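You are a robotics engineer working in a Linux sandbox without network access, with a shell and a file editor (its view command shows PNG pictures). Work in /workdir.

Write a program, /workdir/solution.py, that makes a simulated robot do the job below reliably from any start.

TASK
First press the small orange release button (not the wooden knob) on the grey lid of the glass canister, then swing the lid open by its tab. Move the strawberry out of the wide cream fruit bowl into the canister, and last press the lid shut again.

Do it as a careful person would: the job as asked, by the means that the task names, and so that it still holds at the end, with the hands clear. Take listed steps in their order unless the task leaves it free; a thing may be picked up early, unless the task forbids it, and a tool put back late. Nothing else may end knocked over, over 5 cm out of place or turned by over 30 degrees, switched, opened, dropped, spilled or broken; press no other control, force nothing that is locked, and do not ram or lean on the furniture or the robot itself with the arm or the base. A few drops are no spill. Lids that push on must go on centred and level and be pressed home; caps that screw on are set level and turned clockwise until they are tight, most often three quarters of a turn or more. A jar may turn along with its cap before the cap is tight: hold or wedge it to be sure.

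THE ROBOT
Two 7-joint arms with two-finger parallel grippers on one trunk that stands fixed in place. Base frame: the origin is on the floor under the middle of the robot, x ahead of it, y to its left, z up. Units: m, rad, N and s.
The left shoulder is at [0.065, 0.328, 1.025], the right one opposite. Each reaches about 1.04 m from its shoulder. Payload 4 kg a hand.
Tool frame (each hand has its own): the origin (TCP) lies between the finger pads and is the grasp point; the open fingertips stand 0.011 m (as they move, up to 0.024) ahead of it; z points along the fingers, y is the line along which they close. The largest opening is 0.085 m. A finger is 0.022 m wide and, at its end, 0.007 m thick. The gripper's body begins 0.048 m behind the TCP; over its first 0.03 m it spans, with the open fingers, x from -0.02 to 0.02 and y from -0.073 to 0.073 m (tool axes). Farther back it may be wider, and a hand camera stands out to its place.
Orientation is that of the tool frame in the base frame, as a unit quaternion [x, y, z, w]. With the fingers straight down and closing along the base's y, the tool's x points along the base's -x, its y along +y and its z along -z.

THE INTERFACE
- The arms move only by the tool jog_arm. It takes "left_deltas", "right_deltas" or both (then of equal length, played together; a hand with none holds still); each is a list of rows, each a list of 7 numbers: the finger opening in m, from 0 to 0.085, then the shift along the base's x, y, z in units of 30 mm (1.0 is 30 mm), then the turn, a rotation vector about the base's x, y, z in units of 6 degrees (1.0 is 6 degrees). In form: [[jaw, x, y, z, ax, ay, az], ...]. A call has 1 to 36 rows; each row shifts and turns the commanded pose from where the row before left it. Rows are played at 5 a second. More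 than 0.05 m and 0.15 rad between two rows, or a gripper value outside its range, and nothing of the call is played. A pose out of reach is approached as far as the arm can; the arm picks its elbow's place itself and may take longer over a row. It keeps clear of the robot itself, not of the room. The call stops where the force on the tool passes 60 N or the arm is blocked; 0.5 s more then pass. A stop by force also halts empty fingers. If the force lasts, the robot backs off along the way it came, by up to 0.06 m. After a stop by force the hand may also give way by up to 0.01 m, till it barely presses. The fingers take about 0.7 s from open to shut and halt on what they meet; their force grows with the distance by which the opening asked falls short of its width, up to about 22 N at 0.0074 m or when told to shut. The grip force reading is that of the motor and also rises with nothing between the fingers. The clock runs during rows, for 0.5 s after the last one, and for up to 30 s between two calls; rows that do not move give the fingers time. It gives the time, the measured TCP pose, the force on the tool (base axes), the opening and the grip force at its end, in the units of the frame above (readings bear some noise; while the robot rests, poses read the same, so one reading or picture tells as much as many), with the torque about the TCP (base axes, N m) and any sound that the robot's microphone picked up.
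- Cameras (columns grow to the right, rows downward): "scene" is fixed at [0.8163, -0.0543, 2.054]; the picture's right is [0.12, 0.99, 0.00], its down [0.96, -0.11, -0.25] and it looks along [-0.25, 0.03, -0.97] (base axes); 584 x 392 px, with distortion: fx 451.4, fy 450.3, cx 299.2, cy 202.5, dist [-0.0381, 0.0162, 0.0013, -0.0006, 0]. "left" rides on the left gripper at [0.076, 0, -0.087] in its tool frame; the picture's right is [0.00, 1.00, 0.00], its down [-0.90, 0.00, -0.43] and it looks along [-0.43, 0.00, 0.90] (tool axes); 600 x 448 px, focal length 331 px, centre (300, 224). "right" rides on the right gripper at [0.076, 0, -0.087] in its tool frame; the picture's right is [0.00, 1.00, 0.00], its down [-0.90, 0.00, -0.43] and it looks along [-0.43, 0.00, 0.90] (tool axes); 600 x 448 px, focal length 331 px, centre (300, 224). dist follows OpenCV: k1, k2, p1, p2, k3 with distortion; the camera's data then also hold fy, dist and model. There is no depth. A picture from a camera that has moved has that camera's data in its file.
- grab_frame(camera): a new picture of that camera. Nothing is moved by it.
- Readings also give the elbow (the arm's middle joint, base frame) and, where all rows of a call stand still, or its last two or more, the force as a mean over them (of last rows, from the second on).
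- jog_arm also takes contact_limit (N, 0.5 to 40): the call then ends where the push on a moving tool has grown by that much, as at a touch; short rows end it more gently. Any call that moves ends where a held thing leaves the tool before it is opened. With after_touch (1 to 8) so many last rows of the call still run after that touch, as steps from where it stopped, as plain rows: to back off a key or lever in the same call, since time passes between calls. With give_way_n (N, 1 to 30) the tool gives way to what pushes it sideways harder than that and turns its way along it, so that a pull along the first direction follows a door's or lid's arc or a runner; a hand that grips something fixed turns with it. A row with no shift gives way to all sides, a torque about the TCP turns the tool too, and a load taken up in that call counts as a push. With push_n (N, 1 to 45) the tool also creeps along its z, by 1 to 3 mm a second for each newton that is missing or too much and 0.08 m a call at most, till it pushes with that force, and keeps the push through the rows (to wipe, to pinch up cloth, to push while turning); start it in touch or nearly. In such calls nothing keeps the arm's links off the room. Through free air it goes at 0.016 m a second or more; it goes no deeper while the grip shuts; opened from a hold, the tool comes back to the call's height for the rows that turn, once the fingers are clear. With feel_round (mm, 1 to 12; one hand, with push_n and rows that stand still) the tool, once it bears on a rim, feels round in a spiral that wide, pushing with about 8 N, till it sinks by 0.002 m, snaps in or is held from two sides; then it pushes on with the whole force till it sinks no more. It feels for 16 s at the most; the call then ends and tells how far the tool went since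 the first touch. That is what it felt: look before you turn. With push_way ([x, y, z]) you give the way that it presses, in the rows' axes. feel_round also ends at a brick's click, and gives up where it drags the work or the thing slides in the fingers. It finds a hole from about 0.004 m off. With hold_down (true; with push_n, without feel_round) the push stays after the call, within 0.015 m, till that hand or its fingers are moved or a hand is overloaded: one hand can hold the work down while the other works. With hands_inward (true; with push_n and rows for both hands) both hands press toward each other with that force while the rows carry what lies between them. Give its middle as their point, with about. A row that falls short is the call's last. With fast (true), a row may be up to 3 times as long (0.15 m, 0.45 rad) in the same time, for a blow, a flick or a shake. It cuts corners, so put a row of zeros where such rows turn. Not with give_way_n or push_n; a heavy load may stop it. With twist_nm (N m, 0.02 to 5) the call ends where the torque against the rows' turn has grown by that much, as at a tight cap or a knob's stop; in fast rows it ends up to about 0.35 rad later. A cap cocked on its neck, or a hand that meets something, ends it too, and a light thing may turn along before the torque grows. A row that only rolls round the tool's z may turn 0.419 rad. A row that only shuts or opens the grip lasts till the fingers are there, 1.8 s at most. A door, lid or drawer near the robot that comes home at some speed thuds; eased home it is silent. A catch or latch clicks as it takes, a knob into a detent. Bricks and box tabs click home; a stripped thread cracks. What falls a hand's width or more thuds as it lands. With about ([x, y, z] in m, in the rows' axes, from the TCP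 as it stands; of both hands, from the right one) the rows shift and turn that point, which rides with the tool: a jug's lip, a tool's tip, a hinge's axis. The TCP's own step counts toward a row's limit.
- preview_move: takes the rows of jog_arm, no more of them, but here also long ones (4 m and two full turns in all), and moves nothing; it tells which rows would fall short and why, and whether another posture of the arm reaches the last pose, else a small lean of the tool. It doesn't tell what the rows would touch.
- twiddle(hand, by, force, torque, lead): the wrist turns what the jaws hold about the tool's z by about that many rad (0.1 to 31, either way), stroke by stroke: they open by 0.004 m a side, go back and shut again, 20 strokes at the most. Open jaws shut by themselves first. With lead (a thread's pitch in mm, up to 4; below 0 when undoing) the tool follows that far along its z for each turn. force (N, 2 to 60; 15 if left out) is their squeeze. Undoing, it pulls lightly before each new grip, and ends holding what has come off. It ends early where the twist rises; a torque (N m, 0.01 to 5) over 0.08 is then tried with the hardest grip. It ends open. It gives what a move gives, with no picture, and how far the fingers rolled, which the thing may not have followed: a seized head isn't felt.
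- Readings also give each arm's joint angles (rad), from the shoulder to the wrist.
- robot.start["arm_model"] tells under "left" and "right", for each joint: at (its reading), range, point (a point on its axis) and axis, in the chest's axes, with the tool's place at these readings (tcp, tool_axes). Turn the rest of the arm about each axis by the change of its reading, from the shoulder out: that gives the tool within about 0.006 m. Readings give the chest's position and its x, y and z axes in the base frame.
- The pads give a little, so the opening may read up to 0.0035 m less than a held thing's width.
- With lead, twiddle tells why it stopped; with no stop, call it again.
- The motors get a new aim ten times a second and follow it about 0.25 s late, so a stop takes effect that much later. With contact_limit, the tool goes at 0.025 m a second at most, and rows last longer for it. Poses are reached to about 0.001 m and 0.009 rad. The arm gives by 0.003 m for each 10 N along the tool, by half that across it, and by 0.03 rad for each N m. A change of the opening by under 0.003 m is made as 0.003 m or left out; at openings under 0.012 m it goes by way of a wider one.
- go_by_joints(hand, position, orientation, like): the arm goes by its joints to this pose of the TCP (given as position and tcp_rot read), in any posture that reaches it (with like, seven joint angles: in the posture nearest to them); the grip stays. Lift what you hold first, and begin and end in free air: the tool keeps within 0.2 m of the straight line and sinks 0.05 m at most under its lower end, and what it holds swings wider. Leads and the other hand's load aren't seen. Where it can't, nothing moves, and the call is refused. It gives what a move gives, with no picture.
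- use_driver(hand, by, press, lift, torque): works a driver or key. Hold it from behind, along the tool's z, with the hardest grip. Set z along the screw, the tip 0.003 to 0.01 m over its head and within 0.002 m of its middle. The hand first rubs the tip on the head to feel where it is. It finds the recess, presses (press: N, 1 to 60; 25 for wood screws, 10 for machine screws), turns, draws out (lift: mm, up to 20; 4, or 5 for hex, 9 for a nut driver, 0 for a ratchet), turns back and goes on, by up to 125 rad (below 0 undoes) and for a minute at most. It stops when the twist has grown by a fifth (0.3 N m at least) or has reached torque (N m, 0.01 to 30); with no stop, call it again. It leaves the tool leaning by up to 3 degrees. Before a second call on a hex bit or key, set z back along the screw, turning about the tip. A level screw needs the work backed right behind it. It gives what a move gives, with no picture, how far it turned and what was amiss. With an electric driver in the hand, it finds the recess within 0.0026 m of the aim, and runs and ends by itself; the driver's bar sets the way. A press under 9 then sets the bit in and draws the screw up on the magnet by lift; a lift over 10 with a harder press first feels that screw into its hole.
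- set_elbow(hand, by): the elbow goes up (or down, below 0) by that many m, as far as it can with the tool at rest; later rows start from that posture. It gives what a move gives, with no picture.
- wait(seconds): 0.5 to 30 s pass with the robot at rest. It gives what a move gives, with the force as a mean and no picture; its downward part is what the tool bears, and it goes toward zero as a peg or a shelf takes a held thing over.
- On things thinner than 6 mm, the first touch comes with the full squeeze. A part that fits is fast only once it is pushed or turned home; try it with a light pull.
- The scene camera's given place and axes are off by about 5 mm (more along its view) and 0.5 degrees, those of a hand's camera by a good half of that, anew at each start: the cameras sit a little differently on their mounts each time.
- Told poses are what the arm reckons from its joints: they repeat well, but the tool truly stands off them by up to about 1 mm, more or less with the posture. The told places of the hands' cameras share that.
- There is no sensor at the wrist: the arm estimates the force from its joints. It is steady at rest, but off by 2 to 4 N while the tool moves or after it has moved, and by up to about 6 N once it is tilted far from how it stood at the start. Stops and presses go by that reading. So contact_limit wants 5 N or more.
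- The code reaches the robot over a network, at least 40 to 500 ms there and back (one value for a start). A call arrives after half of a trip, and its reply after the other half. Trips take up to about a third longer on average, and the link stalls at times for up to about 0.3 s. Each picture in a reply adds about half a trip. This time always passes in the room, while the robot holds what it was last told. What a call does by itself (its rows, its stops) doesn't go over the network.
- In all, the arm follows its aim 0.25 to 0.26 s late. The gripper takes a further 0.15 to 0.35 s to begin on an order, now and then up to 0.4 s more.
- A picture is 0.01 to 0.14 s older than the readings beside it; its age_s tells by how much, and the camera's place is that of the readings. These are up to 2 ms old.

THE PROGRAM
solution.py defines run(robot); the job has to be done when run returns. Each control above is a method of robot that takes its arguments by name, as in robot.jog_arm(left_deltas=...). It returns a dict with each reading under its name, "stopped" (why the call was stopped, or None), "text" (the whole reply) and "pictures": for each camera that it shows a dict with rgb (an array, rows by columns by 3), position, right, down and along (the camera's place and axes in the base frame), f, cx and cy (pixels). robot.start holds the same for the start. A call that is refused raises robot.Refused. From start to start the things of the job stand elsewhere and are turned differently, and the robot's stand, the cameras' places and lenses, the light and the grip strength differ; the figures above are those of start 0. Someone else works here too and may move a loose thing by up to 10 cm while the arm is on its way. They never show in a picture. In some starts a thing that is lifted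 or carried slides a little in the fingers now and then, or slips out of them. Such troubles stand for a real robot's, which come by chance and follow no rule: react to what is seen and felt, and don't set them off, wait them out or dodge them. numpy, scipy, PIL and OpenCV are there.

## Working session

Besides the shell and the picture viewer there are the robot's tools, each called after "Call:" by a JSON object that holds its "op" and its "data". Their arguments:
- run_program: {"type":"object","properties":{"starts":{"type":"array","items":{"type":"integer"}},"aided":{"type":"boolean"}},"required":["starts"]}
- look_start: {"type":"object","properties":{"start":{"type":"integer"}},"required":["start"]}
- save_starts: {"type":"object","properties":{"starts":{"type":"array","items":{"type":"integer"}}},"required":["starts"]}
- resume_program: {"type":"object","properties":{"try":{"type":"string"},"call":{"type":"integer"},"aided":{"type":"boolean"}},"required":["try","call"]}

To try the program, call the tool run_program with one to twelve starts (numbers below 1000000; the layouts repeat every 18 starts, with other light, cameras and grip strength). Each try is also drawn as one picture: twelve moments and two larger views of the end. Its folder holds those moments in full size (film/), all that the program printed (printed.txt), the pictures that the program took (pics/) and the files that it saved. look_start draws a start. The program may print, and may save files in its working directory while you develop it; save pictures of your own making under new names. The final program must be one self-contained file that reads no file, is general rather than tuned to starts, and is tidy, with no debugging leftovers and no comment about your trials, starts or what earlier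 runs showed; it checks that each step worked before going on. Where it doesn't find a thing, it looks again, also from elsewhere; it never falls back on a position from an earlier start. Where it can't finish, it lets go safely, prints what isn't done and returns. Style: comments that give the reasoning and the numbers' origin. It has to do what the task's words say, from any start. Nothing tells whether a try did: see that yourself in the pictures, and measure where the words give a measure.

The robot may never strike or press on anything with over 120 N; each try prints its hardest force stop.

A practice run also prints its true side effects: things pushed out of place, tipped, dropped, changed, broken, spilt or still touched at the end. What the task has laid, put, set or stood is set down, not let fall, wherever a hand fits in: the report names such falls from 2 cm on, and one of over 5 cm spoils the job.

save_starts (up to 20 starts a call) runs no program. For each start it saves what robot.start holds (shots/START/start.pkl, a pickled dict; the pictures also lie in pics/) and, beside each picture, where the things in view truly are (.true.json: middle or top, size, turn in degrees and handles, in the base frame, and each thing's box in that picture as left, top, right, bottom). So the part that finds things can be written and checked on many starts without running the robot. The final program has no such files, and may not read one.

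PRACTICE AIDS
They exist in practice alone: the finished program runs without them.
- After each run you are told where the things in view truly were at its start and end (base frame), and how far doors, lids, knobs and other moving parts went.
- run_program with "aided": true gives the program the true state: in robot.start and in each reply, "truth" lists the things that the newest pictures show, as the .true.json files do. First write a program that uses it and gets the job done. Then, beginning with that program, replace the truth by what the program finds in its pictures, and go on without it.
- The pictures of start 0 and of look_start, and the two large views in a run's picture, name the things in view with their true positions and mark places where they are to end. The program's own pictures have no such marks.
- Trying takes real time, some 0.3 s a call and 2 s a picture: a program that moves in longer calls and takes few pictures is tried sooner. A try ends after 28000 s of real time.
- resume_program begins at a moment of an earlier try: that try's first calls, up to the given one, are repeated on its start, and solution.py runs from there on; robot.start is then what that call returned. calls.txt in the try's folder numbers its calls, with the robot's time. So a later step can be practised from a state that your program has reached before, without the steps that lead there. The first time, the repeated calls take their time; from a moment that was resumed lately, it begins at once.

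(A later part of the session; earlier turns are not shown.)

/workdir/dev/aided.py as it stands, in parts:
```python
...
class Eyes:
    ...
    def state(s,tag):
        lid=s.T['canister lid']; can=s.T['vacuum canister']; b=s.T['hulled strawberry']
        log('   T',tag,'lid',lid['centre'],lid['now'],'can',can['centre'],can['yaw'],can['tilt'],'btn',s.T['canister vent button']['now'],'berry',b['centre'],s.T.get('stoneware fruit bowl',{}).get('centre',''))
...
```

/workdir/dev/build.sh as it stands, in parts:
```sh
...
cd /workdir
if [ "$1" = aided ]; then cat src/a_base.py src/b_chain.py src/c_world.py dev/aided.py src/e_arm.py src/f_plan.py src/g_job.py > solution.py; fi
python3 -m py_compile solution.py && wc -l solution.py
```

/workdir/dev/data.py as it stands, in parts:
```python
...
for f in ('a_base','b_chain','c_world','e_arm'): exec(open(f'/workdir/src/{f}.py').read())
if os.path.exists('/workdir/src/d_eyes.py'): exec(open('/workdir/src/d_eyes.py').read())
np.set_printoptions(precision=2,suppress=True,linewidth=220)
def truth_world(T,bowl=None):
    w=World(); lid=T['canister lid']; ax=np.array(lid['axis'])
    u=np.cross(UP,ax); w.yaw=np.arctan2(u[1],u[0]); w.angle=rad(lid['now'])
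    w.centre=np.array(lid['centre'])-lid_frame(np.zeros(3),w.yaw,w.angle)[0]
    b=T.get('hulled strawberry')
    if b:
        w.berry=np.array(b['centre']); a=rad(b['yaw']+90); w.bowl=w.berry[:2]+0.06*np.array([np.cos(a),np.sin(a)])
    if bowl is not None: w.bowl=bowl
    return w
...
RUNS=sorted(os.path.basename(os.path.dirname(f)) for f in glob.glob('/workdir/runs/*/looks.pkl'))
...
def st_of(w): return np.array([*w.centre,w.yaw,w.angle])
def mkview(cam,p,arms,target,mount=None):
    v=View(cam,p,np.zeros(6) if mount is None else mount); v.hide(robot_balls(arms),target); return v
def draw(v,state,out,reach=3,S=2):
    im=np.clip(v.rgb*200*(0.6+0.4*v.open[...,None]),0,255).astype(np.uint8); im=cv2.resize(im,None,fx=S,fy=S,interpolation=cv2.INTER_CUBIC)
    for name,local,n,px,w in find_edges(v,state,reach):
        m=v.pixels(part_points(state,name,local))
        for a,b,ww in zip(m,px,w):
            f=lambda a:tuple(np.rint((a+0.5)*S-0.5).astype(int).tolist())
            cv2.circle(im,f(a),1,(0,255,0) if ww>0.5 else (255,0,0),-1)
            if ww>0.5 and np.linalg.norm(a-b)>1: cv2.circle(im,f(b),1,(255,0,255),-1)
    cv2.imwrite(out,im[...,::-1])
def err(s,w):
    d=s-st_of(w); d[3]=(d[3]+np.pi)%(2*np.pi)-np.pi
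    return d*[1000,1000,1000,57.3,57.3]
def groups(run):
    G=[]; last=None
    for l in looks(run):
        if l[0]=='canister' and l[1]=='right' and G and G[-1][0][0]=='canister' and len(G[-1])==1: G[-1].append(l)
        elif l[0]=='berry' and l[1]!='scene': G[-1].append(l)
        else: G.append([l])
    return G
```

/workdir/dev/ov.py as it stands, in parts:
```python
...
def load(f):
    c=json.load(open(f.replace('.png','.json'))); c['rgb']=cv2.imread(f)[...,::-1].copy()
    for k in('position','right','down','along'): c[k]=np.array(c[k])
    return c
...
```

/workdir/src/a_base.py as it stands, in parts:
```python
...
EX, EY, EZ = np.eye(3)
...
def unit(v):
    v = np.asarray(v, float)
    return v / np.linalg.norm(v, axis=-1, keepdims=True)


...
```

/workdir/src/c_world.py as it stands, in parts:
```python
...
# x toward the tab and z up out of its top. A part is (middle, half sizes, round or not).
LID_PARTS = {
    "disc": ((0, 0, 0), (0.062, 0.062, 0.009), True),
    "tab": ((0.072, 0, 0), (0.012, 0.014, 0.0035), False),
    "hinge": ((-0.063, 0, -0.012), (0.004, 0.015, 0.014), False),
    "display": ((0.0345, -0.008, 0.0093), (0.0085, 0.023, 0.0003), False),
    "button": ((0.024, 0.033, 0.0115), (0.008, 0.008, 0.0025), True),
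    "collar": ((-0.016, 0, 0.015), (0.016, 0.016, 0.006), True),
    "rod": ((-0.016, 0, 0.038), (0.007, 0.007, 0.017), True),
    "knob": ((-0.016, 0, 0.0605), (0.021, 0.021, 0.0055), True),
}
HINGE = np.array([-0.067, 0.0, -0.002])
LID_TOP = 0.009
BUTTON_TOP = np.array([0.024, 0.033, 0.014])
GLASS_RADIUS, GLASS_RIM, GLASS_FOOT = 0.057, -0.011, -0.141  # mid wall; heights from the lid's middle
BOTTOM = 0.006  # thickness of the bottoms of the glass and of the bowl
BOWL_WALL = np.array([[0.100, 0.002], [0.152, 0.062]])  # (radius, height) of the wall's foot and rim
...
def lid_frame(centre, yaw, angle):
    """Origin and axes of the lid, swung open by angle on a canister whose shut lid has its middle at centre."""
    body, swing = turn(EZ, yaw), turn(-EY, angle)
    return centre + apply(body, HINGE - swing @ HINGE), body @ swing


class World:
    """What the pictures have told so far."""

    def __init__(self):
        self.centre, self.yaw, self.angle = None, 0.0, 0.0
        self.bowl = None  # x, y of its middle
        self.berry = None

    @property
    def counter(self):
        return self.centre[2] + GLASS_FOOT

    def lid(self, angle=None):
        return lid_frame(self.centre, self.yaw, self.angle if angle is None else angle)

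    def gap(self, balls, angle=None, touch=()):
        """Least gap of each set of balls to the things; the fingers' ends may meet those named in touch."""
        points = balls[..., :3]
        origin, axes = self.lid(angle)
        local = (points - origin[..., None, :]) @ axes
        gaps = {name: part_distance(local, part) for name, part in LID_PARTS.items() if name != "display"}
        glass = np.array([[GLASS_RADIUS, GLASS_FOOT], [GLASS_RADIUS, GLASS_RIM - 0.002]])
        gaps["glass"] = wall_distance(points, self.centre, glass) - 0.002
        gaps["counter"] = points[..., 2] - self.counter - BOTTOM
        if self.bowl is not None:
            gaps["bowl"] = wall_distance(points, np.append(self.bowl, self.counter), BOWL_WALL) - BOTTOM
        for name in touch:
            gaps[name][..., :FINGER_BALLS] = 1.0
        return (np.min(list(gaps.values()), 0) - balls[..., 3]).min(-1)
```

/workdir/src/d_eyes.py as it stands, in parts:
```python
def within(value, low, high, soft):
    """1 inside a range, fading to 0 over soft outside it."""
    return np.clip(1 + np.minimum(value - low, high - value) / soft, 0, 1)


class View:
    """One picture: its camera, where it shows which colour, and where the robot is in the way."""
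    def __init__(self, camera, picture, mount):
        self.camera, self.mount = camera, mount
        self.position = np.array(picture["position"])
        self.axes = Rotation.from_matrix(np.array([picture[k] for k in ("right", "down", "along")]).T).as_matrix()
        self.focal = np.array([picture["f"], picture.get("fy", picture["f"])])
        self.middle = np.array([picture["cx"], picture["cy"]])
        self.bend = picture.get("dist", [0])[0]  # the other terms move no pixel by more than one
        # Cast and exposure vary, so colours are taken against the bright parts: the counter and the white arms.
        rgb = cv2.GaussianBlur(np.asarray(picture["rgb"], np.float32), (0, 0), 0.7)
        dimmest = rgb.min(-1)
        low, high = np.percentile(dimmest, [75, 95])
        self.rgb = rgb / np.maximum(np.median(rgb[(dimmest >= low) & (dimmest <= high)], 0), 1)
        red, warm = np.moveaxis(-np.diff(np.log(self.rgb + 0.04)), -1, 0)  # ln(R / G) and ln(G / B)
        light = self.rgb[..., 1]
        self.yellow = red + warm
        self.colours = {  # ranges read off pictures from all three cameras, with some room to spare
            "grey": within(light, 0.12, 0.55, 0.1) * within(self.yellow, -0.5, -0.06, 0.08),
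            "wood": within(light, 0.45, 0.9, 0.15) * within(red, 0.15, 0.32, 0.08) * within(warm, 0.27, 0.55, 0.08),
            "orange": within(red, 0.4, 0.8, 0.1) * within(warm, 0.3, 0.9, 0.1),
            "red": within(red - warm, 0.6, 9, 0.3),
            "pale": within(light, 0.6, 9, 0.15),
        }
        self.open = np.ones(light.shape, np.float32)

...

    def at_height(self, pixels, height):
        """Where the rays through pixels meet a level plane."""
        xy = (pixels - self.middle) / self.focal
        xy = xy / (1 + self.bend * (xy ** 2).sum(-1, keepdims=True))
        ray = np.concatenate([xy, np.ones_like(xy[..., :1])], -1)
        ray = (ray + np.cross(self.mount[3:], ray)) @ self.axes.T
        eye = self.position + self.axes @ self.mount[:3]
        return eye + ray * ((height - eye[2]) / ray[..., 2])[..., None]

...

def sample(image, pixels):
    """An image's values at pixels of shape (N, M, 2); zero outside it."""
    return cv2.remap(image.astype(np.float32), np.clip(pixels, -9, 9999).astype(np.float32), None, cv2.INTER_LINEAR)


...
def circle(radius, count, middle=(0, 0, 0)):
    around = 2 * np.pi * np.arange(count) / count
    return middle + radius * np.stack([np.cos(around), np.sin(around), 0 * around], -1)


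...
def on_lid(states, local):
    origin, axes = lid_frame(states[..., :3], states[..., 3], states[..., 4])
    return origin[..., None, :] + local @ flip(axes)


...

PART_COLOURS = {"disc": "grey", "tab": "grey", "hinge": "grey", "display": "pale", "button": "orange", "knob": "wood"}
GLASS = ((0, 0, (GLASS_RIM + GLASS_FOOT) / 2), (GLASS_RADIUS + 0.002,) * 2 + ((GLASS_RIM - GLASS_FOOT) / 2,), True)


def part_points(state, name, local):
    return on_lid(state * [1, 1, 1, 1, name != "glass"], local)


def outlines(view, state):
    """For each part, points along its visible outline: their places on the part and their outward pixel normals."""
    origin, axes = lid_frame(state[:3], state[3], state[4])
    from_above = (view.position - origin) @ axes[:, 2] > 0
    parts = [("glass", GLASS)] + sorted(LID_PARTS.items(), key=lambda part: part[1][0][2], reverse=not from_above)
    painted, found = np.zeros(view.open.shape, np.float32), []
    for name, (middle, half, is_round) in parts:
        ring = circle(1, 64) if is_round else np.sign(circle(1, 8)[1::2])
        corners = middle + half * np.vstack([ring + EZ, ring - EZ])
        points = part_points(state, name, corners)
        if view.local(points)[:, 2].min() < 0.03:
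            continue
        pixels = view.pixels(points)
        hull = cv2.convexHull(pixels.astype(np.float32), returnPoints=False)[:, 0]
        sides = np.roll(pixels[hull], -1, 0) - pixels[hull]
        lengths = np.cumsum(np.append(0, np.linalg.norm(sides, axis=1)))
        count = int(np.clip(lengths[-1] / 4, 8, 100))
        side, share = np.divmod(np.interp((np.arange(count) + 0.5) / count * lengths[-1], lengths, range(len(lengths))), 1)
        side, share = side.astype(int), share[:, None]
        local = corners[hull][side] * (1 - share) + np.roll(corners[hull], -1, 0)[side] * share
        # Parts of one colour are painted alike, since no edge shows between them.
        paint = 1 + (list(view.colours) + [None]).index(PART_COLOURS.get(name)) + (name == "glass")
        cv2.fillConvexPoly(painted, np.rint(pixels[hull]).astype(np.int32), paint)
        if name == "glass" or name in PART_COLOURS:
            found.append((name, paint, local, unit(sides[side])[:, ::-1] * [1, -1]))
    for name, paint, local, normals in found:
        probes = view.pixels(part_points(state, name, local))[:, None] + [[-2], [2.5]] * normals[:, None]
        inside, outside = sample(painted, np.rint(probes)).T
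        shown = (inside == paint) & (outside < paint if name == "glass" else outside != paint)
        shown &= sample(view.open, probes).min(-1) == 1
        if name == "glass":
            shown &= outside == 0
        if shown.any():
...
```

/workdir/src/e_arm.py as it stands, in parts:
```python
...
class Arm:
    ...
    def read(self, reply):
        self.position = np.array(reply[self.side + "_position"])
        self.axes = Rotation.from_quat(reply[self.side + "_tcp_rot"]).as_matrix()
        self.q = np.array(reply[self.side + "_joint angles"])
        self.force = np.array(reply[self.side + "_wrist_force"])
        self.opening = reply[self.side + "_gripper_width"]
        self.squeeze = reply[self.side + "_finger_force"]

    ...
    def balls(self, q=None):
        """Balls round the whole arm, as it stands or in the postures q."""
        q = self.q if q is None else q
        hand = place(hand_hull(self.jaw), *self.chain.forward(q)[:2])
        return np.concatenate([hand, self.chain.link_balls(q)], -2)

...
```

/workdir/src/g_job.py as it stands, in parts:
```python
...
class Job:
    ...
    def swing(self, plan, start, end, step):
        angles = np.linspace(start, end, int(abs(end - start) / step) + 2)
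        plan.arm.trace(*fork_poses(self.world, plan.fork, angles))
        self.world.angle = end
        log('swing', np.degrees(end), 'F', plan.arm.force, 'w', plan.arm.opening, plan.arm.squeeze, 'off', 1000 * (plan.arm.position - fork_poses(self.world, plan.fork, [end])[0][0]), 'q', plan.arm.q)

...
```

View /tmp/m.png

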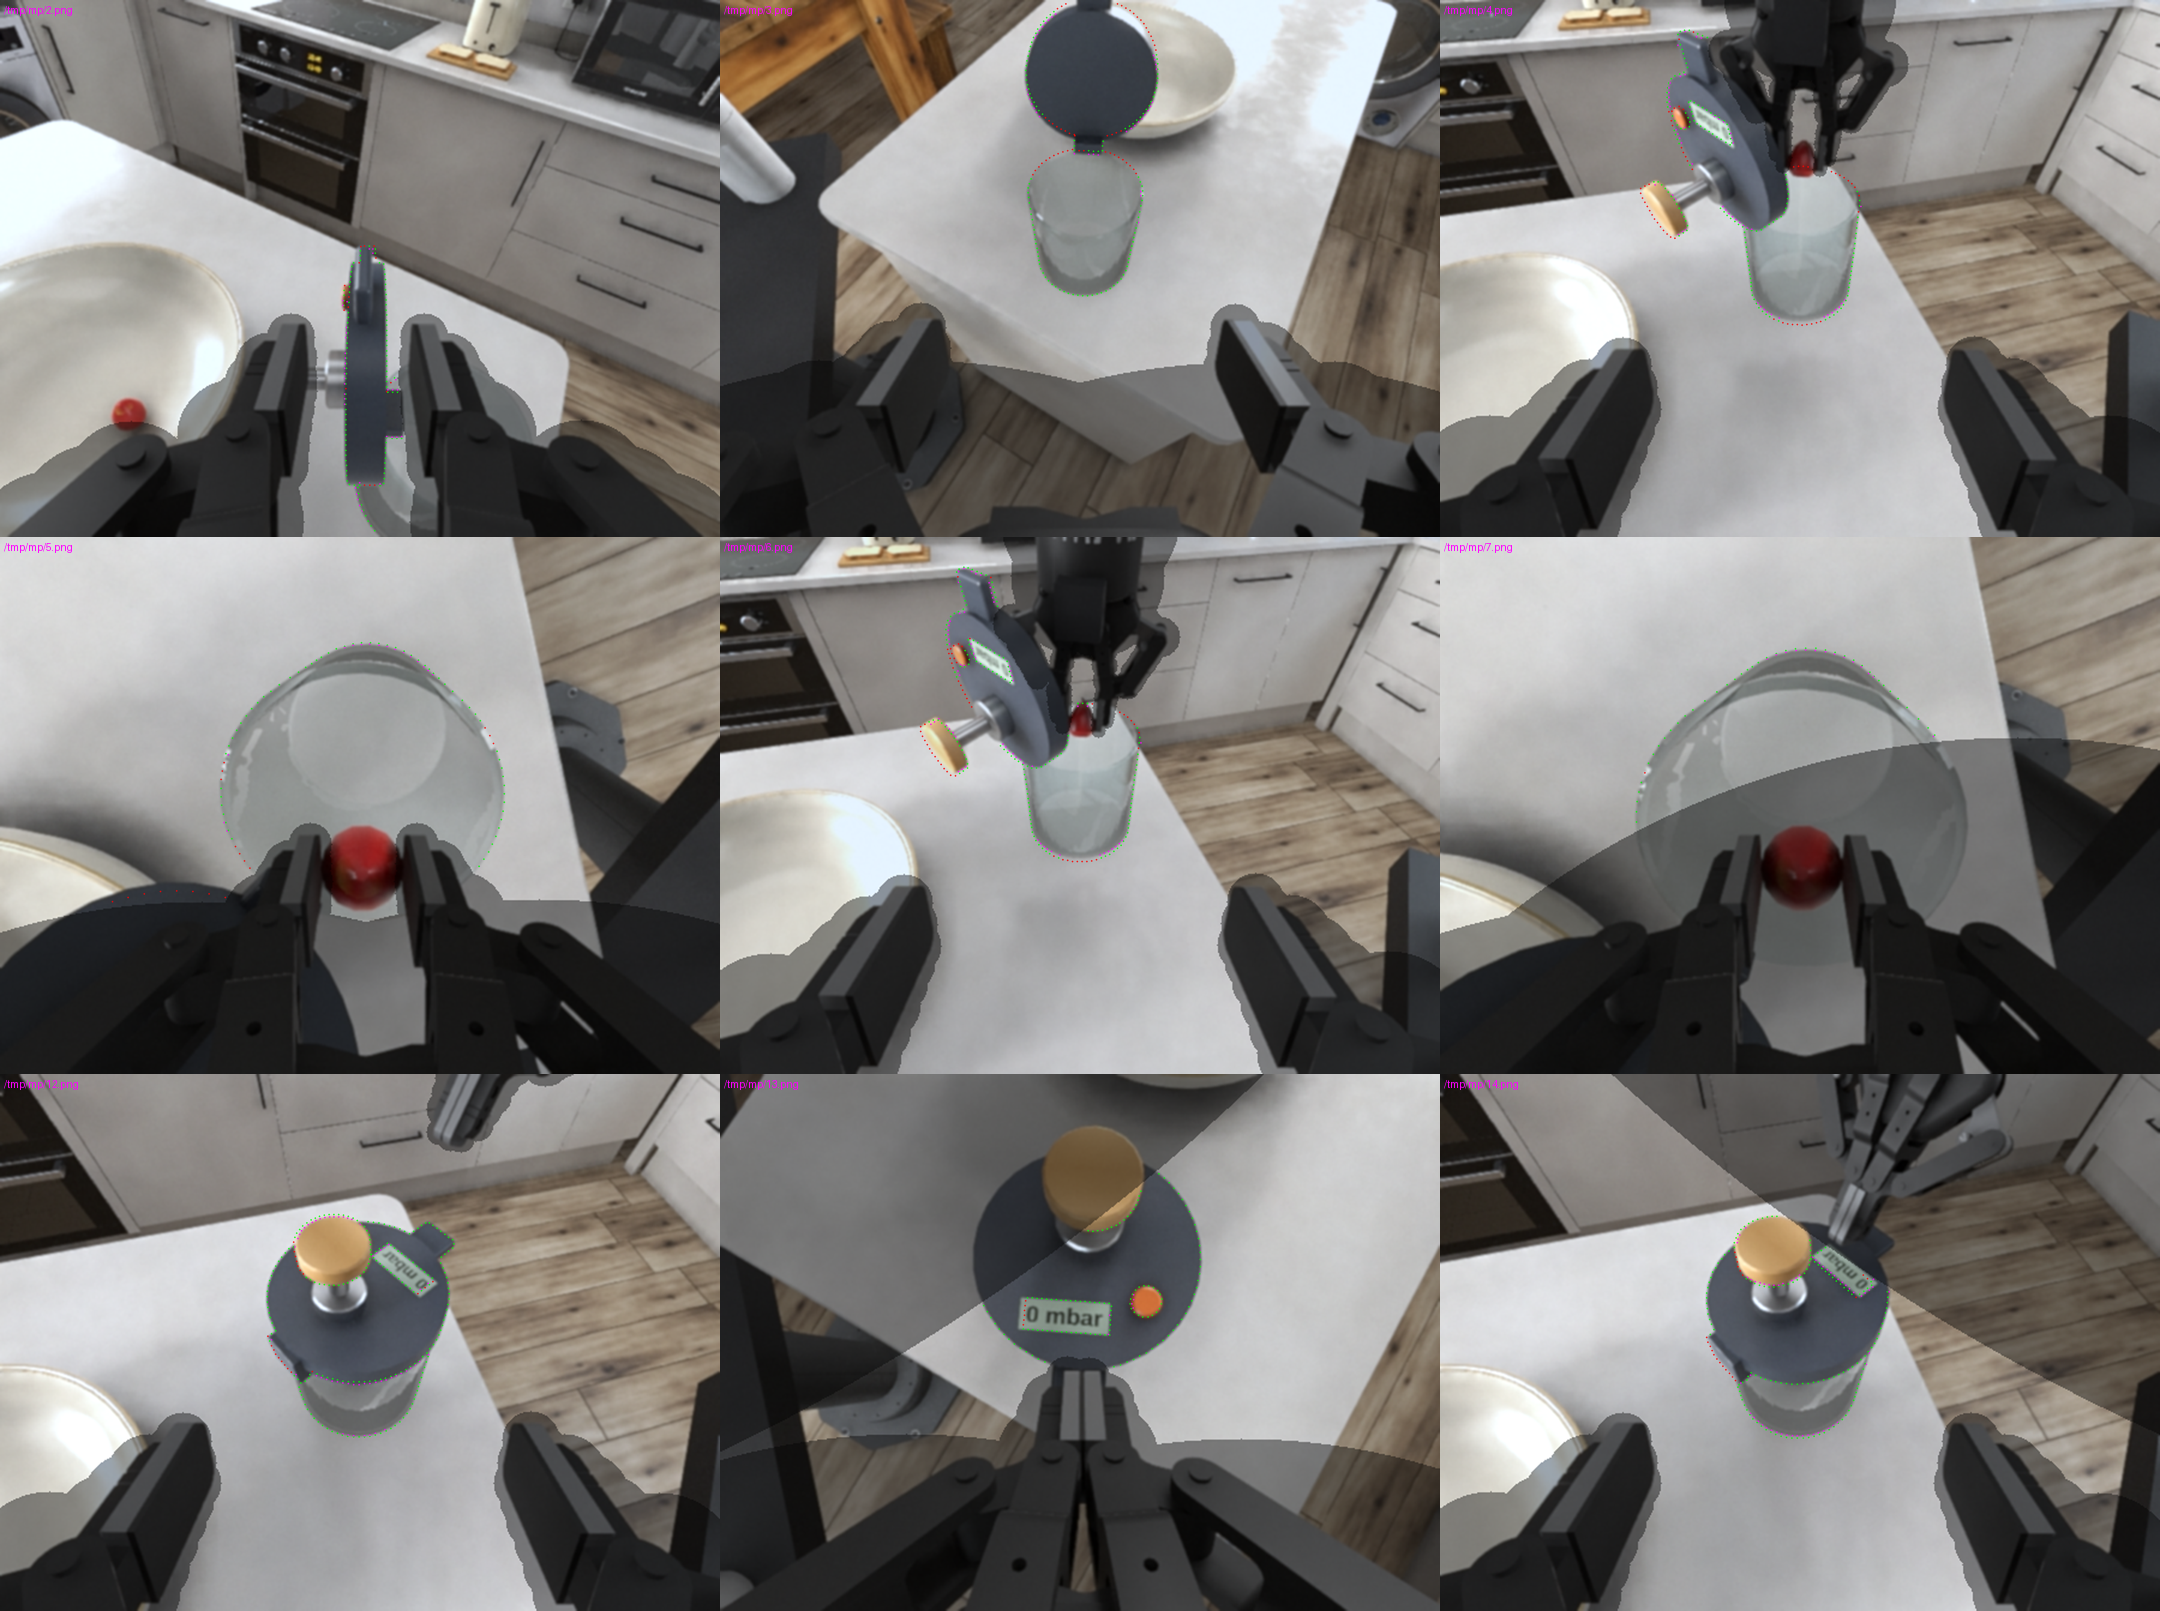

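```bash
cd /workdir && python3 - <<'E'
import re
s=open('src/d_eyes.py').read()
a=s.index('    def at_height'); b=s.index('def sample(')
s=s[:a]+'''    @property
    def eye(self):
        return self.position + self.axes @ self.mount[:3]

    def rays(self, pixels):
        xy = (pixels - self.middle) / self.focal
        xy = xy / (1 + self.bend * (xy ** 2).sum(-1, keepdims=True))
        ray = np.concatenate([xy, np.ones_like(xy[..., :1])], -1)
        return unit(ray + np.cross(self.mount[3:], ray)) @ self.axes.T

    def at_height(self, pixels, height):
        """Where the rays through pixels meet a level plane."""
        rays = self.rays(pixels)
        return self.eye + rays * ((height - self.eye[2]) / rays[..., 2])[..., None]

    def hide(self, balls, target):
        """Blank out the robot's balls, but for those round the lens itself and those well behind the target."""
        centres, radii = balls[:, :3] - self.eye, balls[:, 3] + 0.002
        distance = np.linalg.norm(centres, axis=1)
        near = (distance > radii + 0.01) & (distance < np.linalg.norm(target - self.eye) + 0.08)
        height, width = self.open.shape
        rays = self.rays(np.stack(np.meshgrid(np.arange(1.5, width, 4), np.arange(1.5, height, 4)), -1))
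        free = (rays @ centres[near].T < np.sqrt(distance[near] ** 2 - radii[near] ** 2)).all(-1)
        self.open = cv2.resize(free.astype(np.float32), (width, height))


'''+s[b:]
a=s.index('PART_COLOURS =')
s=s[:a]+'''PART_COLOURS = {"disc": "grey", "tab": "grey", "hinge": "grey", "display": "pale", "button": "orange", "knob": "wood"}


def on_canister(state, local, glass):
    """Points of the lid or, where glass is set, of the glass, which does not swing."""
    body, lid = on_lid(np.array([state * [1, 1, 1, 1, 0], state]), local)
    return np.where(np.asarray(glass)[..., None], body, lid)


def outlines(view, state):
    """For each part, points along its visible outline: their places on the part and their outward pixel normals."""
    origin, axes = lid_frame(state[:3], state[3], state[4])
    from_above = (view.position - origin) @ axes[:, 2] > 0
    parts = [("glass", GLASS)] + sorted(LID_PARTS.items(), key=lambda part: part[1][0][2], reverse=not from_above)
    painted, found = np.zeros(view.open.shape, np.float32), []
    for name, (middle, half, is_round) in parts:
        ring = circle(1, 64) if is_round else np.sign(circle(1, 8)[1::2])
        corners = middle + half * np.vstack([ring + EZ, ring - EZ])
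        points = on_canister(state, corners, name == "glass")
        if view.local(points)[:, 2].min() < 0.01:
            continue
        pixels = view.pixels(points)
        hull = cv2.convexHull(pixels.astype(np.float32), returnPoints=False)[:, 0]
        hull = np.append(hull, hull[0])
        sides = np.diff(pixels[hull], axis=0)
        way = np.append(0, np.cumsum(np.linalg.norm(sides, axis=1)))
        stops = np.arange(2, way[-1], max(4, way[-1] / 100))
        local = np.stack([np.interp(stops, way, values) for values in corners[hull].T], -1)
        normals = unit(sides[np.searchsorted(way, stops) - 1])[:, ::-1] * [1, -1]
        # Parts of one colour are painted alike, since no edge shows between them.
        paint = -1 if name == "glass" else 1 + [*view.colours, None].index(PART_COLOURS.get(name))
        cv2.fillConvexPoly(painted, np.rint(pixels[hull]).astype(np.int32), paint)
        if len(stops) and (name == "glass" or name in PART_COLOURS):
            found.append((name, paint, local, normals))
    for name, paint, local, normals in found:
        probes = view.pixels(on_canister(state, local, name == "glass"))[:, None] + [[-2], [2.5]] * normals[:, None]
        inside, outside = sample(painted, np.rint(probes)).T
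        shown = (inside == paint) & (outside == 0 if name == "glass" else outside != paint)
        shown &= sample(view.open, probes).min(-1) > 0.9
        if shown.any():
            yield name, local[shown], normals[shown]


def find_edges(view, state, reach):
    """For each outline point the edge across it, up to reach pixels off, that has the part's colour inside."""
    steps = np.arange(-reach - 2.5, reach + 2.6, 0.5)
    found = [(np.zeros(0, bool), np.zeros((0, 3)), np.zeros((0, 2)), np.zeros((0, 2)), np.zeros(0))]
    for name, local, normals in outlines(view, state):
        glass = np.full(len(local), name == "glass")
        pixels = view.pixels(on_canister(state, local, glass))
        lines = pixels[:, None] + steps[:, None] * normals[:, None]
        rgb = sample(view.rgb, lines)
        change = rgb[:, 6:-2] - rgb[:, 2:-6]
        if name == "glass":
            strength = np.maximum(change.mean(-1), 0)  # it is a little darker than what is behind it
            fitting = np.minimum(strength, 0.07)
        else:
            strength = np.linalg.norm(change, axis=-1)
            colour = sample(view.colours[PART_COLOURS[name]], lines)
            fitting = colour[:, :-8] * (1 - 0.7 * colour[:, 8:]) * np.minimum(strength, 0.25)
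        usable = sample(view.open, lines)
        peaks = (strength[:, 1:-1] >= strength[:, :-2]) & (strength[:, 1:-1] > strength[:, 2:])
        fitting = (fitting * usable[:, :-8] * usable[:, 8:])[:, 1:-1] * peaks
        rows, best = np.arange(len(local)), np.argmax(fitting * (1 - 0.5 * np.abs(steps[5:-5]) / reach), -1)
        before, peak, after = (strength[rows, best + k] for k in range(3))
        offset = steps[5 + best] + 0.25 * np.clip((after - before) / np.maximum(2 * peak - before - after, 1e-6), -1, 1)
        found.append((glass, local, normals, pixels + offset[:, None] * normals, within(fitting[rows, best], 0.1, 9, 0.07)))
    return SimpleNamespace(**dict(zip(("glass", "local", "normals", "pixels", "weight"), map(np.concatenate, zip(*found)))))


def edge_misses(view, state, edges, mount):
    return ((view.pixels(on_canister(state, edges.local, edges.glass), mount) - edges.pixels) * edges.normals).sum(-1)


def fit_canister(views, state, doubt, mount_doubt):
    """The state whose outlines lie on the views' edges, with each camera's mount, and each view's share of hits.

    The state may differ from the given one by about doubt and the mounts by mount_doubt[camera]. Besides, each
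    picture may be off by 0.7 mm, as the arm's reckoning is.
    """
    cameras = sorted({view.camera for view in views})
    scale = np.concatenate([doubt] + [mount_doubt[camera] for camera in cameras] + [[0.0007] * 3 * len(views)])

    def unpack(x):
        own, shared, single = np.split(x * scale, [5, 5 + 6 * len(cameras)])
        shared, single = dict(zip(cameras, shared.reshape(-1, 6))), np.pad(single.reshape(-1, 3), ((0, 0), (0, 3)))
        return state + own, shared, [view.mount + shared[view.camera] + off for view, off in zip(views, single)]

    def errors(x, edges, soft):
        now, _, mounts = unpack(x)
        miss = np.concatenate([edge_misses(view, now, found, mount) for view, found, mount in zip(views, edges, mounts)])
        weight = np.concatenate([found.weight for found in edges])
        # Far misses are other edges and count ever less. Neighbours err alike, so a pixel counts as half a sigma.
        return np.concatenate([0.5 * weight * np.sign(miss) * soft * np.sqrt(np.log1p((miss / soft) ** 2)), x])

    x = np.zeros(len(scale))
    for reach in (14, 7, 3, 2):
        now, _, mounts = unpack(x)
        moved = [copy.copy(view) for view in views]
        for view, mount in zip(moved, mounts):
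            view.mount = mount
        edges = [find_edges(view, now, reach) for view in moved]
        x = optimize.least_squares(errors, x, args=(edges, reach / 3), max_nfev=8).x
    now, shared, mounts = unpack(x)
    hits = []
    for view, found, mount in zip(views, edges, mounts):
        hit = ((np.abs(edge_misses(view, now, found, mount)) < 1) & (found.weight > 0.5))[~found.glass]
        hits.append((hit.sum(), len(hit)))
    return now, shared, np.array(hits)
'''
open('src/d_eyes.py','w').write(s)
s=open('src/c_world.py').read()
s=s.replace('BOTTOM = 0.006','GLASS = ((0, 0, -0.076), (0.059, 0.059, 0.065), True)\nBOTTOM = 0.006')
open('src/c_world.py','w').write(s)
s=open('dev/data.py').read()
a=s.index('    for name,local,n,px,w in find_edges'); b=s.index('    cv2.imwrite(out')
s=s[:a]+'''    e=find_edges(v,state,reach); m=v.pixels(on_canister(state,e.local,e.glass))
    for a,b,ww in zip(m,e.pixels,e.weight):
        f=lambda a:tuple(np.rint((a+0.5)*S-0.5).astype(int).tolist())
        cv2.circle(im,f(a),1,(0,255,0) if ww>0.3 else (255,0,0),-1)
        if ww>0.3 and np.linalg.norm(a-b)>1: cv2.circle(im,f(b),1,(255,0,255),-1)
'''+s[b:]
open('dev/data.py','w').write(s)
E
cat > dev/shape.py <<'E'
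# joint fit of the parts' sizes over many recorded views
exec(open('/workdir/dev/data.py').read())
from scipy.sparse import lil_matrix
names=['disc','tab','hinge','display','button','knob','glass']
def getp(): return np.array([np.r_[p[0],p[1]] for p in [LID_PARTS.get(n,GLASS) for n in names]],float)
def setp(P):
    global GLASS
    for n,p in zip(names,P):
        if n=='glass': GLASS=(p[:3],p[3:],True)
        else: LID_PARTS[n]=(p[:3],p[3:],LID_PARTS[n][2])
MD={c:np.array([.003,.003,.006]+[.005]*3) for c in('left','right')}
runs=[r for r in RUNS if r.startswith('017') and r!='017_start10']
V=[]; S=[]; M=[]
for ri,r in enumerate(runs):
    G=[g for g in groups(r) if g[0][0]=='canister']
    w=G[0][0][4]; views=[mkview(l[1],l[2],l[3],w.centre) for g in G[:2]+G[3:4] for l in g]
    s,m,h=fit_canister(views,st_of(w),np.array([.0005,.0005,.0005,.01,.001]),MD); M+= [m['left'],m['right']]
    print(r,err(s,w),m['left']*1000,m['right']*1000,flush=True)
    for k in (0,1,3,6,7,-4,-3,-1):
        g=G[k]; w=g[-1][4]
        if k not in (1,3): S.append(st_of(w))
        for l in g:
            v=mkview(l[1],l[2],l[3],w.centre,m[l[1]]); v.rgb=v.rgb.astype(np.float16); v.colours={k:c.astype(np.float16) for k,c in v.colours.items()}; del v.yellow
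            V.append((v,len(S)-1,2*ri+(l[1]=='right')))
S0=np.array(S); M=np.array(M); P0=getp(); nS,nM,nV=len(S0),len(M),len(V)
sc=np.r_[np.full(42,.003),np.tile([.0004,.0004,.0004,.005,.003],nS),np.tile(MD['left'],nM),np.full(3*nV,.0007),0.3,0.5,0.5]
def unpack(x):
    a,b,c,d,e=np.split(x*sc,np.cumsum([42,5*nS,6*nM,3*nV])); P=P0+a.reshape(7,6)
    for i in (0,4,5,6): P[i,4]=P[i,3]
    P[[0,6],:2]=0; P[[1,2,5],1]=0; P[0,2]=0; P[3,5]=0.0003
    return P,S0+b.reshape(-1,5),c.reshape(-1,6),np.pad(d.reshape(-1,3),((0,0),(0,3))),e
x=np.zeros(len(sc)); x[42+5*nS:42+5*nS+6*nM]=(M/MD['left']).ravel()
for reach in (5,3,2,2):
    P,S,M,D,e=unpack(x); setp(P); E=[]
    for (v,si,mi),d in zip(V,D):
        v.mount=M[mi]+d; ed=find_edges(v,S[si],reach)
        ed.part=np.concatenate([[names.index(n)]*len(l) for n,l,_ in outlines(v,S[si])]+[[]]).astype(int)
        ed.norm=(ed.local-P[ed.part,:3])/P[ed.part,3:]; E.append(ed)
    def f(x,raw=False):
        P,S,M,D,e=unpack(x); out=[]
        for (v,si,mi),d,ed in zip(V,D,E):
            ed.local=P[ed.part,:3]+ed.norm*P[ed.part,3:]; m=edge_misses(v,S[si],ed,M[mi]+d)+e[0]*(ed.part<3)+ed.normals@e[1:]; soft=reach/3
            out.append(m if raw else 0.5*ed.weight*np.sign(m)*soft*np.sqrt(np.log1p((m/soft)**2)))
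        return np.concatenate(out) if raw else np.concatenate(out+[x])
    n=sum(len(e.weight) for e in E); J=lil_matrix((n+len(x),len(x)),dtype=int); o=0
    for k,((v,si,mi),ed) in enumerate(zip(V,E)):
        m=len(ed.weight)
        for p in range(7):
            for i in np.flatnonzero(ed.part==p): J[o+i,6*p:6*p+6]=1
        J[o:o+m,42+5*si:47+5*si]=1; b=42+5*nS+6*mi; J[o:o+m,b:b+6]=1; b=42+5*nS+6*nM+3*k; J[o:o+m,b:b+3]=1; J[o:o+m,-3:]=1; o+=m
    for i in range(len(x)): J[n+i,i]=1
    x=optimize.least_squares(f,x,jac_sparsity=J,max_nfev=8,x_scale='jac').x
    P,S,M,D,e=unpack(x); m=f(x,True); part=np.concatenate([e.part for e in E]); w=np.concatenate([e.weight for e in E])
    print('reach',reach,'bias',e)
    for i,nm in enumerate(names): print(nm,P[i]*1000,'hit',((np.abs(m)<1)&(w>.3))[part==i].mean().round(2),'mad',np.median(np.abs(m[(part==i)&(w>.3)])).round(2),flush=True)
print(M*1000); print('view sd',D.std(0)*1000,'state',(S-S0).mean(0)*1000,(S-S0).std(0)*1000)
E
time python3 dev/shape.py
```

```text
017_start3 [ 0.61 -0.04 -0.36 -0.19 -0.02] [ 0.17 -2.81  8.53 -0.32  1.19  0.45] [-0.99  3.2  -1.96 -7.18  0.89 -1.25]
017_start4 [ 0.21  0.22 -0.23 -0.45 -0.03] [ 0.08  0.87 -0.63 -1.85  5.12  1.49] [ 0.65 -0.96 -3.71 -5.64 -3.31  0.23]
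017_start5 [-0.15  0.06 -0.4  -0.3  -0.01] [ 1.89  2.46  4.09 -4.81  2.98 -1.12] [-0.69 -3.16 -0.59  6.05  1.12 -1.44]
017_start6 [ 0.26 -0.38 -0.23  0.04 -0.02] [ 1.85  1.1   3.82 -0.49  1.77 -1.01] [ 4.19  0.96  2.41  0.36 -2.01 -3.75]
017_start7 [ 0.03  0.1   0.22 -0.24 -0.03] [ 0.1  -0.77  4.92 -4.98 -2.95  2.21] [ 1.98 -0.96 -1.91  3.39 -3.9  -0.02]
017_start8 [ 0.12  0.06 -0.38 -0.46 -0.04] [ 1.79  3.93  6.36 -2.2  -7.39 -4.11] [-1.06 -1.26  3.29  3.2   0.09 -2.23]
017_start9 [-0.33 -0.14 -0.64 -0.03 -0.03] [-1.23 -0.41 -2.55  1.35  0.89  0.18] [-0.05  1.2   3.34 -1.6   4.38  0.32]
reach 5 bias [-0.27 -0.04 -0.6 ]
disc [ 0.    0.    0.   63.23 63.23  9.58] hit 0.89 mad 0.19
tab [72.43  0.    1.24 13.18 14.44  3.13] hit 0.8 mad 0.38
hinge [-62.35   0.   -11.08   5.61  14.94  15.03] hit 0.74 mad 0.31
display [ 35.12 -10.04  10.07   8.58  24.16   0.3 ] hit 0.92 mad 0.16
button [25.1  33.29 13.17  7.72  7.72  1.72] hit 0.77 mad 0.4
knob [-15.22   0.    61.68  20.89  20.89   5.17] hit 0.83 mad 0.28
glass [  0.     0.   -74.12  60.16  60.16  63.03] hit 0.73 mad 0.37
reach 3 bias [-0.24 -0.11 -0.59]
disc [ 0.    0.    0.   63.24 63.24  9.55] hit 0.9 mad 0.18
tab [72.4   0.    1.31 13.3  14.52  2.99] hit 0.82 mad 0.33
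hinge [-62.     0.   -10.93   6.09  14.85  14.8 ] hit 0.78 mad 0.23
display [ 35.12 -10.08  10.05   8.59  24.18   0.3 ] hit 0.92 mad 0.15
button [25.15 33.28 13.13  7.81  7.81  1.73] hit 0.8 mad 0.36
knob [-15.2    0.    61.69  20.94  20.94   5.11] hit 0.83 mad 0.26
glass [  0.     0.   -74.45  60.22  60.22  62.69] hit 0.78 mad 0.33
reach 2 bias [-0.19 -0.14 -0.5 ]
disc [ 0.   0.   0.  63.1 63.1  9.5] hit 0.9 mad 0.17
tab [72.22  0.    1.33 13.44 14.56  2.79] hit 0.81 mad 0.32
hinge [-61.91   0.   -10.89   6.08  14.78  14.68] hit 0.79 mad 0.22
display [ 35.06 -10.06  10.     8.58  24.14   0.3 ] hit 0.92 mad 0.14
button [25.1  33.2  13.05  7.84  7.84  1.72] hit 0.79 mad 0.33
knob [-15.14   0.    61.59  20.93  20.93   5.06] hit 0.84 mad 0.25
glass [  0.     0.   -74.82  60.13  60.13  61.9 ] hit 0.75 mad 0.31
reach 2 bias [-0.2  -0.15 -0.53]
disc [ 0.    0.    0.   63.11 63.11  9.5 ] hit 0.9 mad 0.17
tab [72.23  0.    1.33 13.46 14.59  2.75] hit 0.81 mad 0.3
hinge [-61.92   0.   -10.87   6.08  14.8   14.71] hit 0.79 mad 0.22
display [ 35.06 -10.06  10.     8.58  24.14   0.3 ] hit 0.92 mad 0.14
button [25.1  33.21 13.05  7.84  7.84  1.72] hit 0.8 mad 0.32
knob [-15.14   0.    61.61  20.94  20.94   5.05] hit 0.84 mad 0.25
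glass [  0.     0.   -74.92  60.13  60.13  61.76] hit 0.75 mad 0.29
[[-0.36 -3.39  4.62  0.87  1.92 -0.44]
 [-1.16  4.72 -5.96  0.05  0.49 -0.97]
 [ 0.61  1.14 -5.24  1.52  4.19  3.33]
 [-0.3  -0.5  -7.51 -2.86  0.55 -1.08]
 [ 1.51  1.83  0.26 -2.64  1.18 -0.15]
 [ 0.69 -2.92 -4.82 10.41 -1.61 -1.57]
 [ 0.12  1.43 -0.22  3.97  4.93 -0.18]
 [ 3.59  0.29 -1.58 -0.3   1.73 -3.14]
 [-0.64  0.12  1.99 -1.85  0.71  4.76]
 [ 1.04 -2.   -5.61 -0.1  -3.26 -1.46]
 [ 1.51  4.15  2.82  1.44 -4.11 -5.49]
 [-0.78 -2.71 -0.93 -3.36 -0.54 -4.59]
 [-1.42 -1.02 -6.92 -2.15 -1.22  2.55]
 [ 0.29  2.28 -0.61  3.49  2.96  0.2 ]]
view sd [0.55 0.39 0.23 0.   0.   0.  ] state [ 0.   -0.01 -0.09 -0.14 -0.74] [0.25 0.22 0.12 1.44 0.67]
real	0m49.115s
user	1m1.539s
sys	0m0.935s
```

```bash
cd /workdir && python3 - <<'E'
s=open('src/c_world.py').read()
a=s.index('LID_PARTS = {'); b=s.index('HINGE =')
s=s[:a]+'''LID_PARTS = {
    "disc": ((0, 0, 0), (0.0625, 0.0625, 0.009), True),
    "tab": ((0.072, 0, 0.001), (0.013, 0.0145, 0.003), False),
    "hinge": ((-0.062, 0, -0.011), (0.006, 0.015, 0.0145), False),
    "display": ((0.035, -0.010, 0.0095), (0.0085, 0.024, 0.0003), False),
    "button": ((0.025, 0.033, 0.012), (0.008, 0.008, 0.002), True),
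    "collar": ((-0.015, 0, 0.015), (0.016, 0.016, 0.006), True),
    "rod": ((-0.015, 0, 0.038), (0.007, 0.007, 0.017), True),
    "knob": ((-0.015, 0, 0.061), (0.021, 0.021, 0.005), True),
}
'''+s[b:]
s=s.replace('GLASS = ((0, 0, -0.076), (0.059, 0.059, 0.065), True)','GLASS = ((0, 0, -0.075), (0.0597, 0.0597, 0.063), True)').replace('np.array([0.024, 0.033, 0.014])','np.array([0.025, 0.033, 0.014])')
open('src/c_world.py','w').write(s)
s=open('src/d_eyes.py').read()
s=s.replace('''np.array([picture["cx"], picture["cy"]])''','''np.array([picture["cx"], picture["cy"]]) - 0.5  # told from the corner of the first pixel''')
open('src/d_eyes.py','w').write(s)
s=open('dev/shape.py').read()
s=s.replace("for k in (0,1,3,6,7,-4,-3,-1):","for k in (0,1,2,3,4,6,7,-4,-3,-2,-1):").replace("if k not in (1,3):","if k not in (1,2,3,4,-2):").replace("v.rgb=v.rgb.astype(np.float16); v.colours={k:c.astype(np.float16) for k,c in v.colours.items()}","v.rgb=v.rgb.astype(np.float16); v.colours={k:c.astype(np.float16) for k,c in v.colours.items() if k!='red'}; v.colours['red']=None")
s=s.replace("np.full(3*nV,.0007)","np.full(3*nV,.0004)")
open('dev/shape.py','w').write(s)
E
time python3 dev/shape.py | tail -32
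```

```text
glass [  0.     0.   -74.86  60.    60.    61.89] hit 0.75 mad 0.34
reach 2 bias [-0.24  0.27 -0.3 ]
disc [ 0.    0.    0.   62.96 62.96  9.53] hit 0.89 mad 0.2
tab [71.92  0.    1.31 13.57 14.6   2.8 ] hit 0.8 mad 0.31
hinge [-61.86   0.   -10.85   5.98  14.76  14.74] hit 0.76 mad 0.24
display [ 34.99 -10.02   9.96   8.55  24.06   0.3 ] hit 0.9 mad 0.15
button [25.04 33.13 13.07  7.82  7.82  1.71] hit 0.78 mad 0.34
knob [-15.08   0.    61.45  20.9   20.9    4.99] hit 0.84 mad 0.27
glass [  0.     0.   -74.99  60.01  60.01  61.51] hit 0.74 mad 0.31
reach 2 bias [-0.26  0.28 -0.29]
disc [ 0.    0.    0.   62.98 62.98  9.54] hit 0.9 mad 0.2
tab [71.91  0.    1.33 13.69 14.66  2.71] hit 0.79 mad 0.29
hinge [-61.9    0.   -10.84   5.97  14.78  14.77] hit 0.75 mad 0.23
display [ 35.   -10.02   9.96   8.56  24.07   0.3 ] hit 0.91 mad 0.14
button [25.05 33.14 13.06  7.82  7.82  1.71] hit 0.78 mad 0.35
knob [-15.09   0.    61.47  20.91  20.91   4.99] hit 0.84 mad 0.26
glass [  0.     0.   -75.03  60.02  60.02  61.42] hit 0.74 mad 0.3
[[-0.3  -3.76  5.29  0.91  1.37  0.13]
 [-0.92  4.85 -5.05  1.65 -0.03 -0.35]
 [ 0.38  1.15 -4.39  2.39  4.73  5.44]
 [-0.15 -0.38 -6.73 -1.52  0.6  -1.05]
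 [ 1.56  1.66  1.06 -3.32  1.34 -0.47]
 [ 1.03 -2.48 -3.9  12.81 -3.57 -1.25]
 [-0.09  1.38  1.12  5.23  5.94 -3.73]
 [ 4.03 -0.07 -0.84  0.28  0.01 -6.94]
 [-0.74  0.6   2.76  0.65  0.54  4.25]
 [ 0.88 -2.39 -4.71  0.01 -2.67  0.16]
 [ 1.21  4.33  3.6   2.78 -3.11 -6.34]
 [-0.83 -3.41  0.06 -4.63 -0.59 -5.42]
 [-1.29 -1.18 -6.11 -2.23 -1.24  3.47]
 [ 0.41  2.48  0.29  5.03  2.    1.16]]
view sd [0.33 0.24 0.11 0.   0.   0.  ] state [ 0.01 -0.01 -0.18 -0.12 -1.41] [0.43 0.36 0.19 2.27 0.84]
real	1m1.585s
user	1m13.915s
sys	0m1.126s
```

```bash
cd /workdir && python3 - <<'E'
s=open('src/c_world.py').read()
a=s.index('LID_PARTS = {'); b=s.index('HINGE =')
s=s[:a]+'''LID_PARTS = {
    "disc": ((0, 0, 0), (0.0627, 0.0627, 0.0093), True),
    "tab": ((0.072, 0, 0.0012), (0.0133, 0.0144, 0.0028), False),
    "hinge": ((-0.062, 0, -0.011), (0.0058, 0.0146, 0.0146), False),
    "display": ((0.035, -0.010, 0.0098), (0.0085, 0.024, 0.0003), False),
    "button": ((0.025, 0.033, 0.0127), (0.0078, 0.0078, 0.0017), True),
    "collar": ((-0.015, 0, 0.015), (0.016, 0.016, 0.006), True),
    "rod": ((-0.015, 0, 0.038), (0.007, 0.007, 0.017), True),
    "knob": ((-0.015, 0, 0.0613), (0.0209, 0.0209, 0.005), True),
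}
'''+s[b:]
s=s.replace('GLASS = ((0, 0, -0.075), (0.0597, 0.0597, 0.063), True)','GLASS = ((0, 0, -0.075), (0.06, 0.06, 0.0615), True)')
open('src/c_world.py','w').write(s)
E
cat > /tmp/b1.py <<'E'
exec(open('/workdir/dev/data.py').read())
np.set_printoptions(precision=0,linewidth=250)
R=np.arange(0.136,0.174,0.002); print(R*1000)
for r in RUNS[1:8]:
    G=groups(r); g0=[g for g in G if g[0][0]=='canister']; w=g0[0][0][4]
    views=[mkview(l[1],l[2],l[3],w.centre) for g in g0[:2]+g0[3:4] for l in g]
    p=json.load(open(f'/workdir/runs/{r}/pics/000_scene.json')); p['rgb']=rgb(f'/workdir/runs/{r}/pics/000_scene.png'); sv=View('scene',p,np.zeros(6))
    MD={c:np.array([.003,.003,.005]+[.005]*3) for c in('left','right')}; MD['scene']=np.array([.005,.005,.01]+[.009]*3)
    s,m,h=fit_canister(views+[sv],st_of(w),np.array([.0005,.0005,.0005,.01,.001]),MD); sv.mount=m['scene']
    l=[g for g in G if g[0][0]=='berry'][1][1]; hv=mkview(l[1],l[2],l[3],w.berry,m[l[1]])
    for v in (sv,hv):
        px=v.pixels(np.array([circle(x,90,(*w.bowl,0.979)) for x in R])); ok=sample(v.open,px).min(0)>.9
        print(r,v.camera.ljust(6),np.median(sample(v.yellow,px)[:,ok],1)*100,ok.sum(),h[-1])
        if v is hv: print(' '*17,np.median(sample(v.rgb[...,1],px)[:,ok],1)*100)
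E
python3 /tmp/b1.py
```

```text
[136. 138. 140. 142. 144. 146. 148. 150. 152. 154. 156. 158. 160. 162. 164. 166. 168. 170. 172.]
017_start3 scene  [ 7.  7.  7.  7.  7.  7.  9. 10. 12. 13. 12. 10.  7.  4.  2.  2.  1.  1.  1.] 90 [ 90 101]
017_start3 right  [ 0.  0. -0. -1. -1. -1. -2. -2. -3.  1. 18. -3. 16. -1. -6. -5. -5. -5. -6.] 9 [ 90 101]
                  [100. 100. 102. 103. 105. 106. 107. 107. 106.  96.  81. 106.  78.  87.  89.  89.  90.  91.  90.]
017_start4 scene  [ 7.  7.  7.  7.  7.  8.  9. 11. 13. 13. 13. 12.  8.  4.  1.  1.  0.  0.  0.] 90 [ 93 103]
017_start4 left   [ 4.  4.  4.  3.  3.  3.  3.  3.  5. 13.  6.  7.  5. -5. -5. -4. -4. -5. -5.] 7 [ 93 103]
                  [72. 71. 72. 72. 73. 73. 71. 72. 64. 77. 80. 88. 81. 87. 86. 87. 88. 87. 88.]
017_start5 scene  [ 5.  6.  6.  6.  6.  6.  7.  9. 11. 12. 11.  9.  6.  2. -0. -1. -1. -1. -1.] 90 [89 97]
017_start5 right  [ 5.  5.  5.  5.  4.  4.  4.  3.  5. 13.  7. 10.  4. -3. -3. -3. -3. -3. -3.] 16 [89 97]
                  [88. 86. 87. 88. 88. 88. 89. 91. 81. 90. 93. 92. 95. 97. 98. 98. 98. 98. 98.]
017_start6 scene  [ 7.  7.  7.  7.  8.  8.  9. 10. 12. 12. 12. 12.  9.  5.  2.  1.  1.  0.  0.] 90 [92 99]
017_start6 left   [ 4.  4.  4.  4.  3.  3.  3.  3.  5. 13.  9.  8. 11. -3. -4. -4. -4. -4. -4.] 15 [92 99]
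                  [88. 85. 86. 88. 89. 88. 88. 88. 84. 83. 90. 94. 89. 95. 95. 96. 96. 96. 96.]
017_start7 scene  [ 6.  5.  5.  5.  6.  6.  8.  9. 11. 11. 11. 11.  9.  6.  3.  1.  1.  0.  0.] 52 [79 85]
017_start7 left   [-5. -5. -6. -6. -6. -6. -6. -6. -4. 12. -3. 12.  2. -5. -5. -5. -5. -5. -5.] 15 [79 85]
                  [107. 107. 107. 107. 107. 107. 107. 107.  97.  90. 107.  88.  91.  92.  92.  92.  92.  91.  92.]
017_start8 scene  [ 5.  5.  5.  5.  5.  5.  7.  9. 11. 12. 12. 10.  7.  4.  2.  2.  1.  1.  1.] 57 [71 83]
017_start8 left   [-1. -1. -1. -2. -1. -2. -2. -2.  1. 22. -0. 20.  2. -5. -5. -5. -5. -5. -6.] 13 [71 83]
                  [108. 108. 111. 110. 110. 109. 110. 109.  91.  70. 107.  69.  68.  69.  70.  70.  70.  70.  71.]
017_start9 scene  [ 8.  8.  7.  7.  8.  8.  9. 11. 13. 14. 14. 12.  9.  5.  3.  2.  2.  2.  2.] 67 [84 99]
017_start9 right  [-1. -1. -2. -2. -2. -4. -6. -7. -4. 16. -2. 16. -1. -4. -4. -4. -4. -4. -4.] 15 [84 99]
                  [113. 113. 114. 115. 115. 117. 120. 120. 108.  85. 113.  84.  87.  88.  89.  89.  88.  88.  90.]
```

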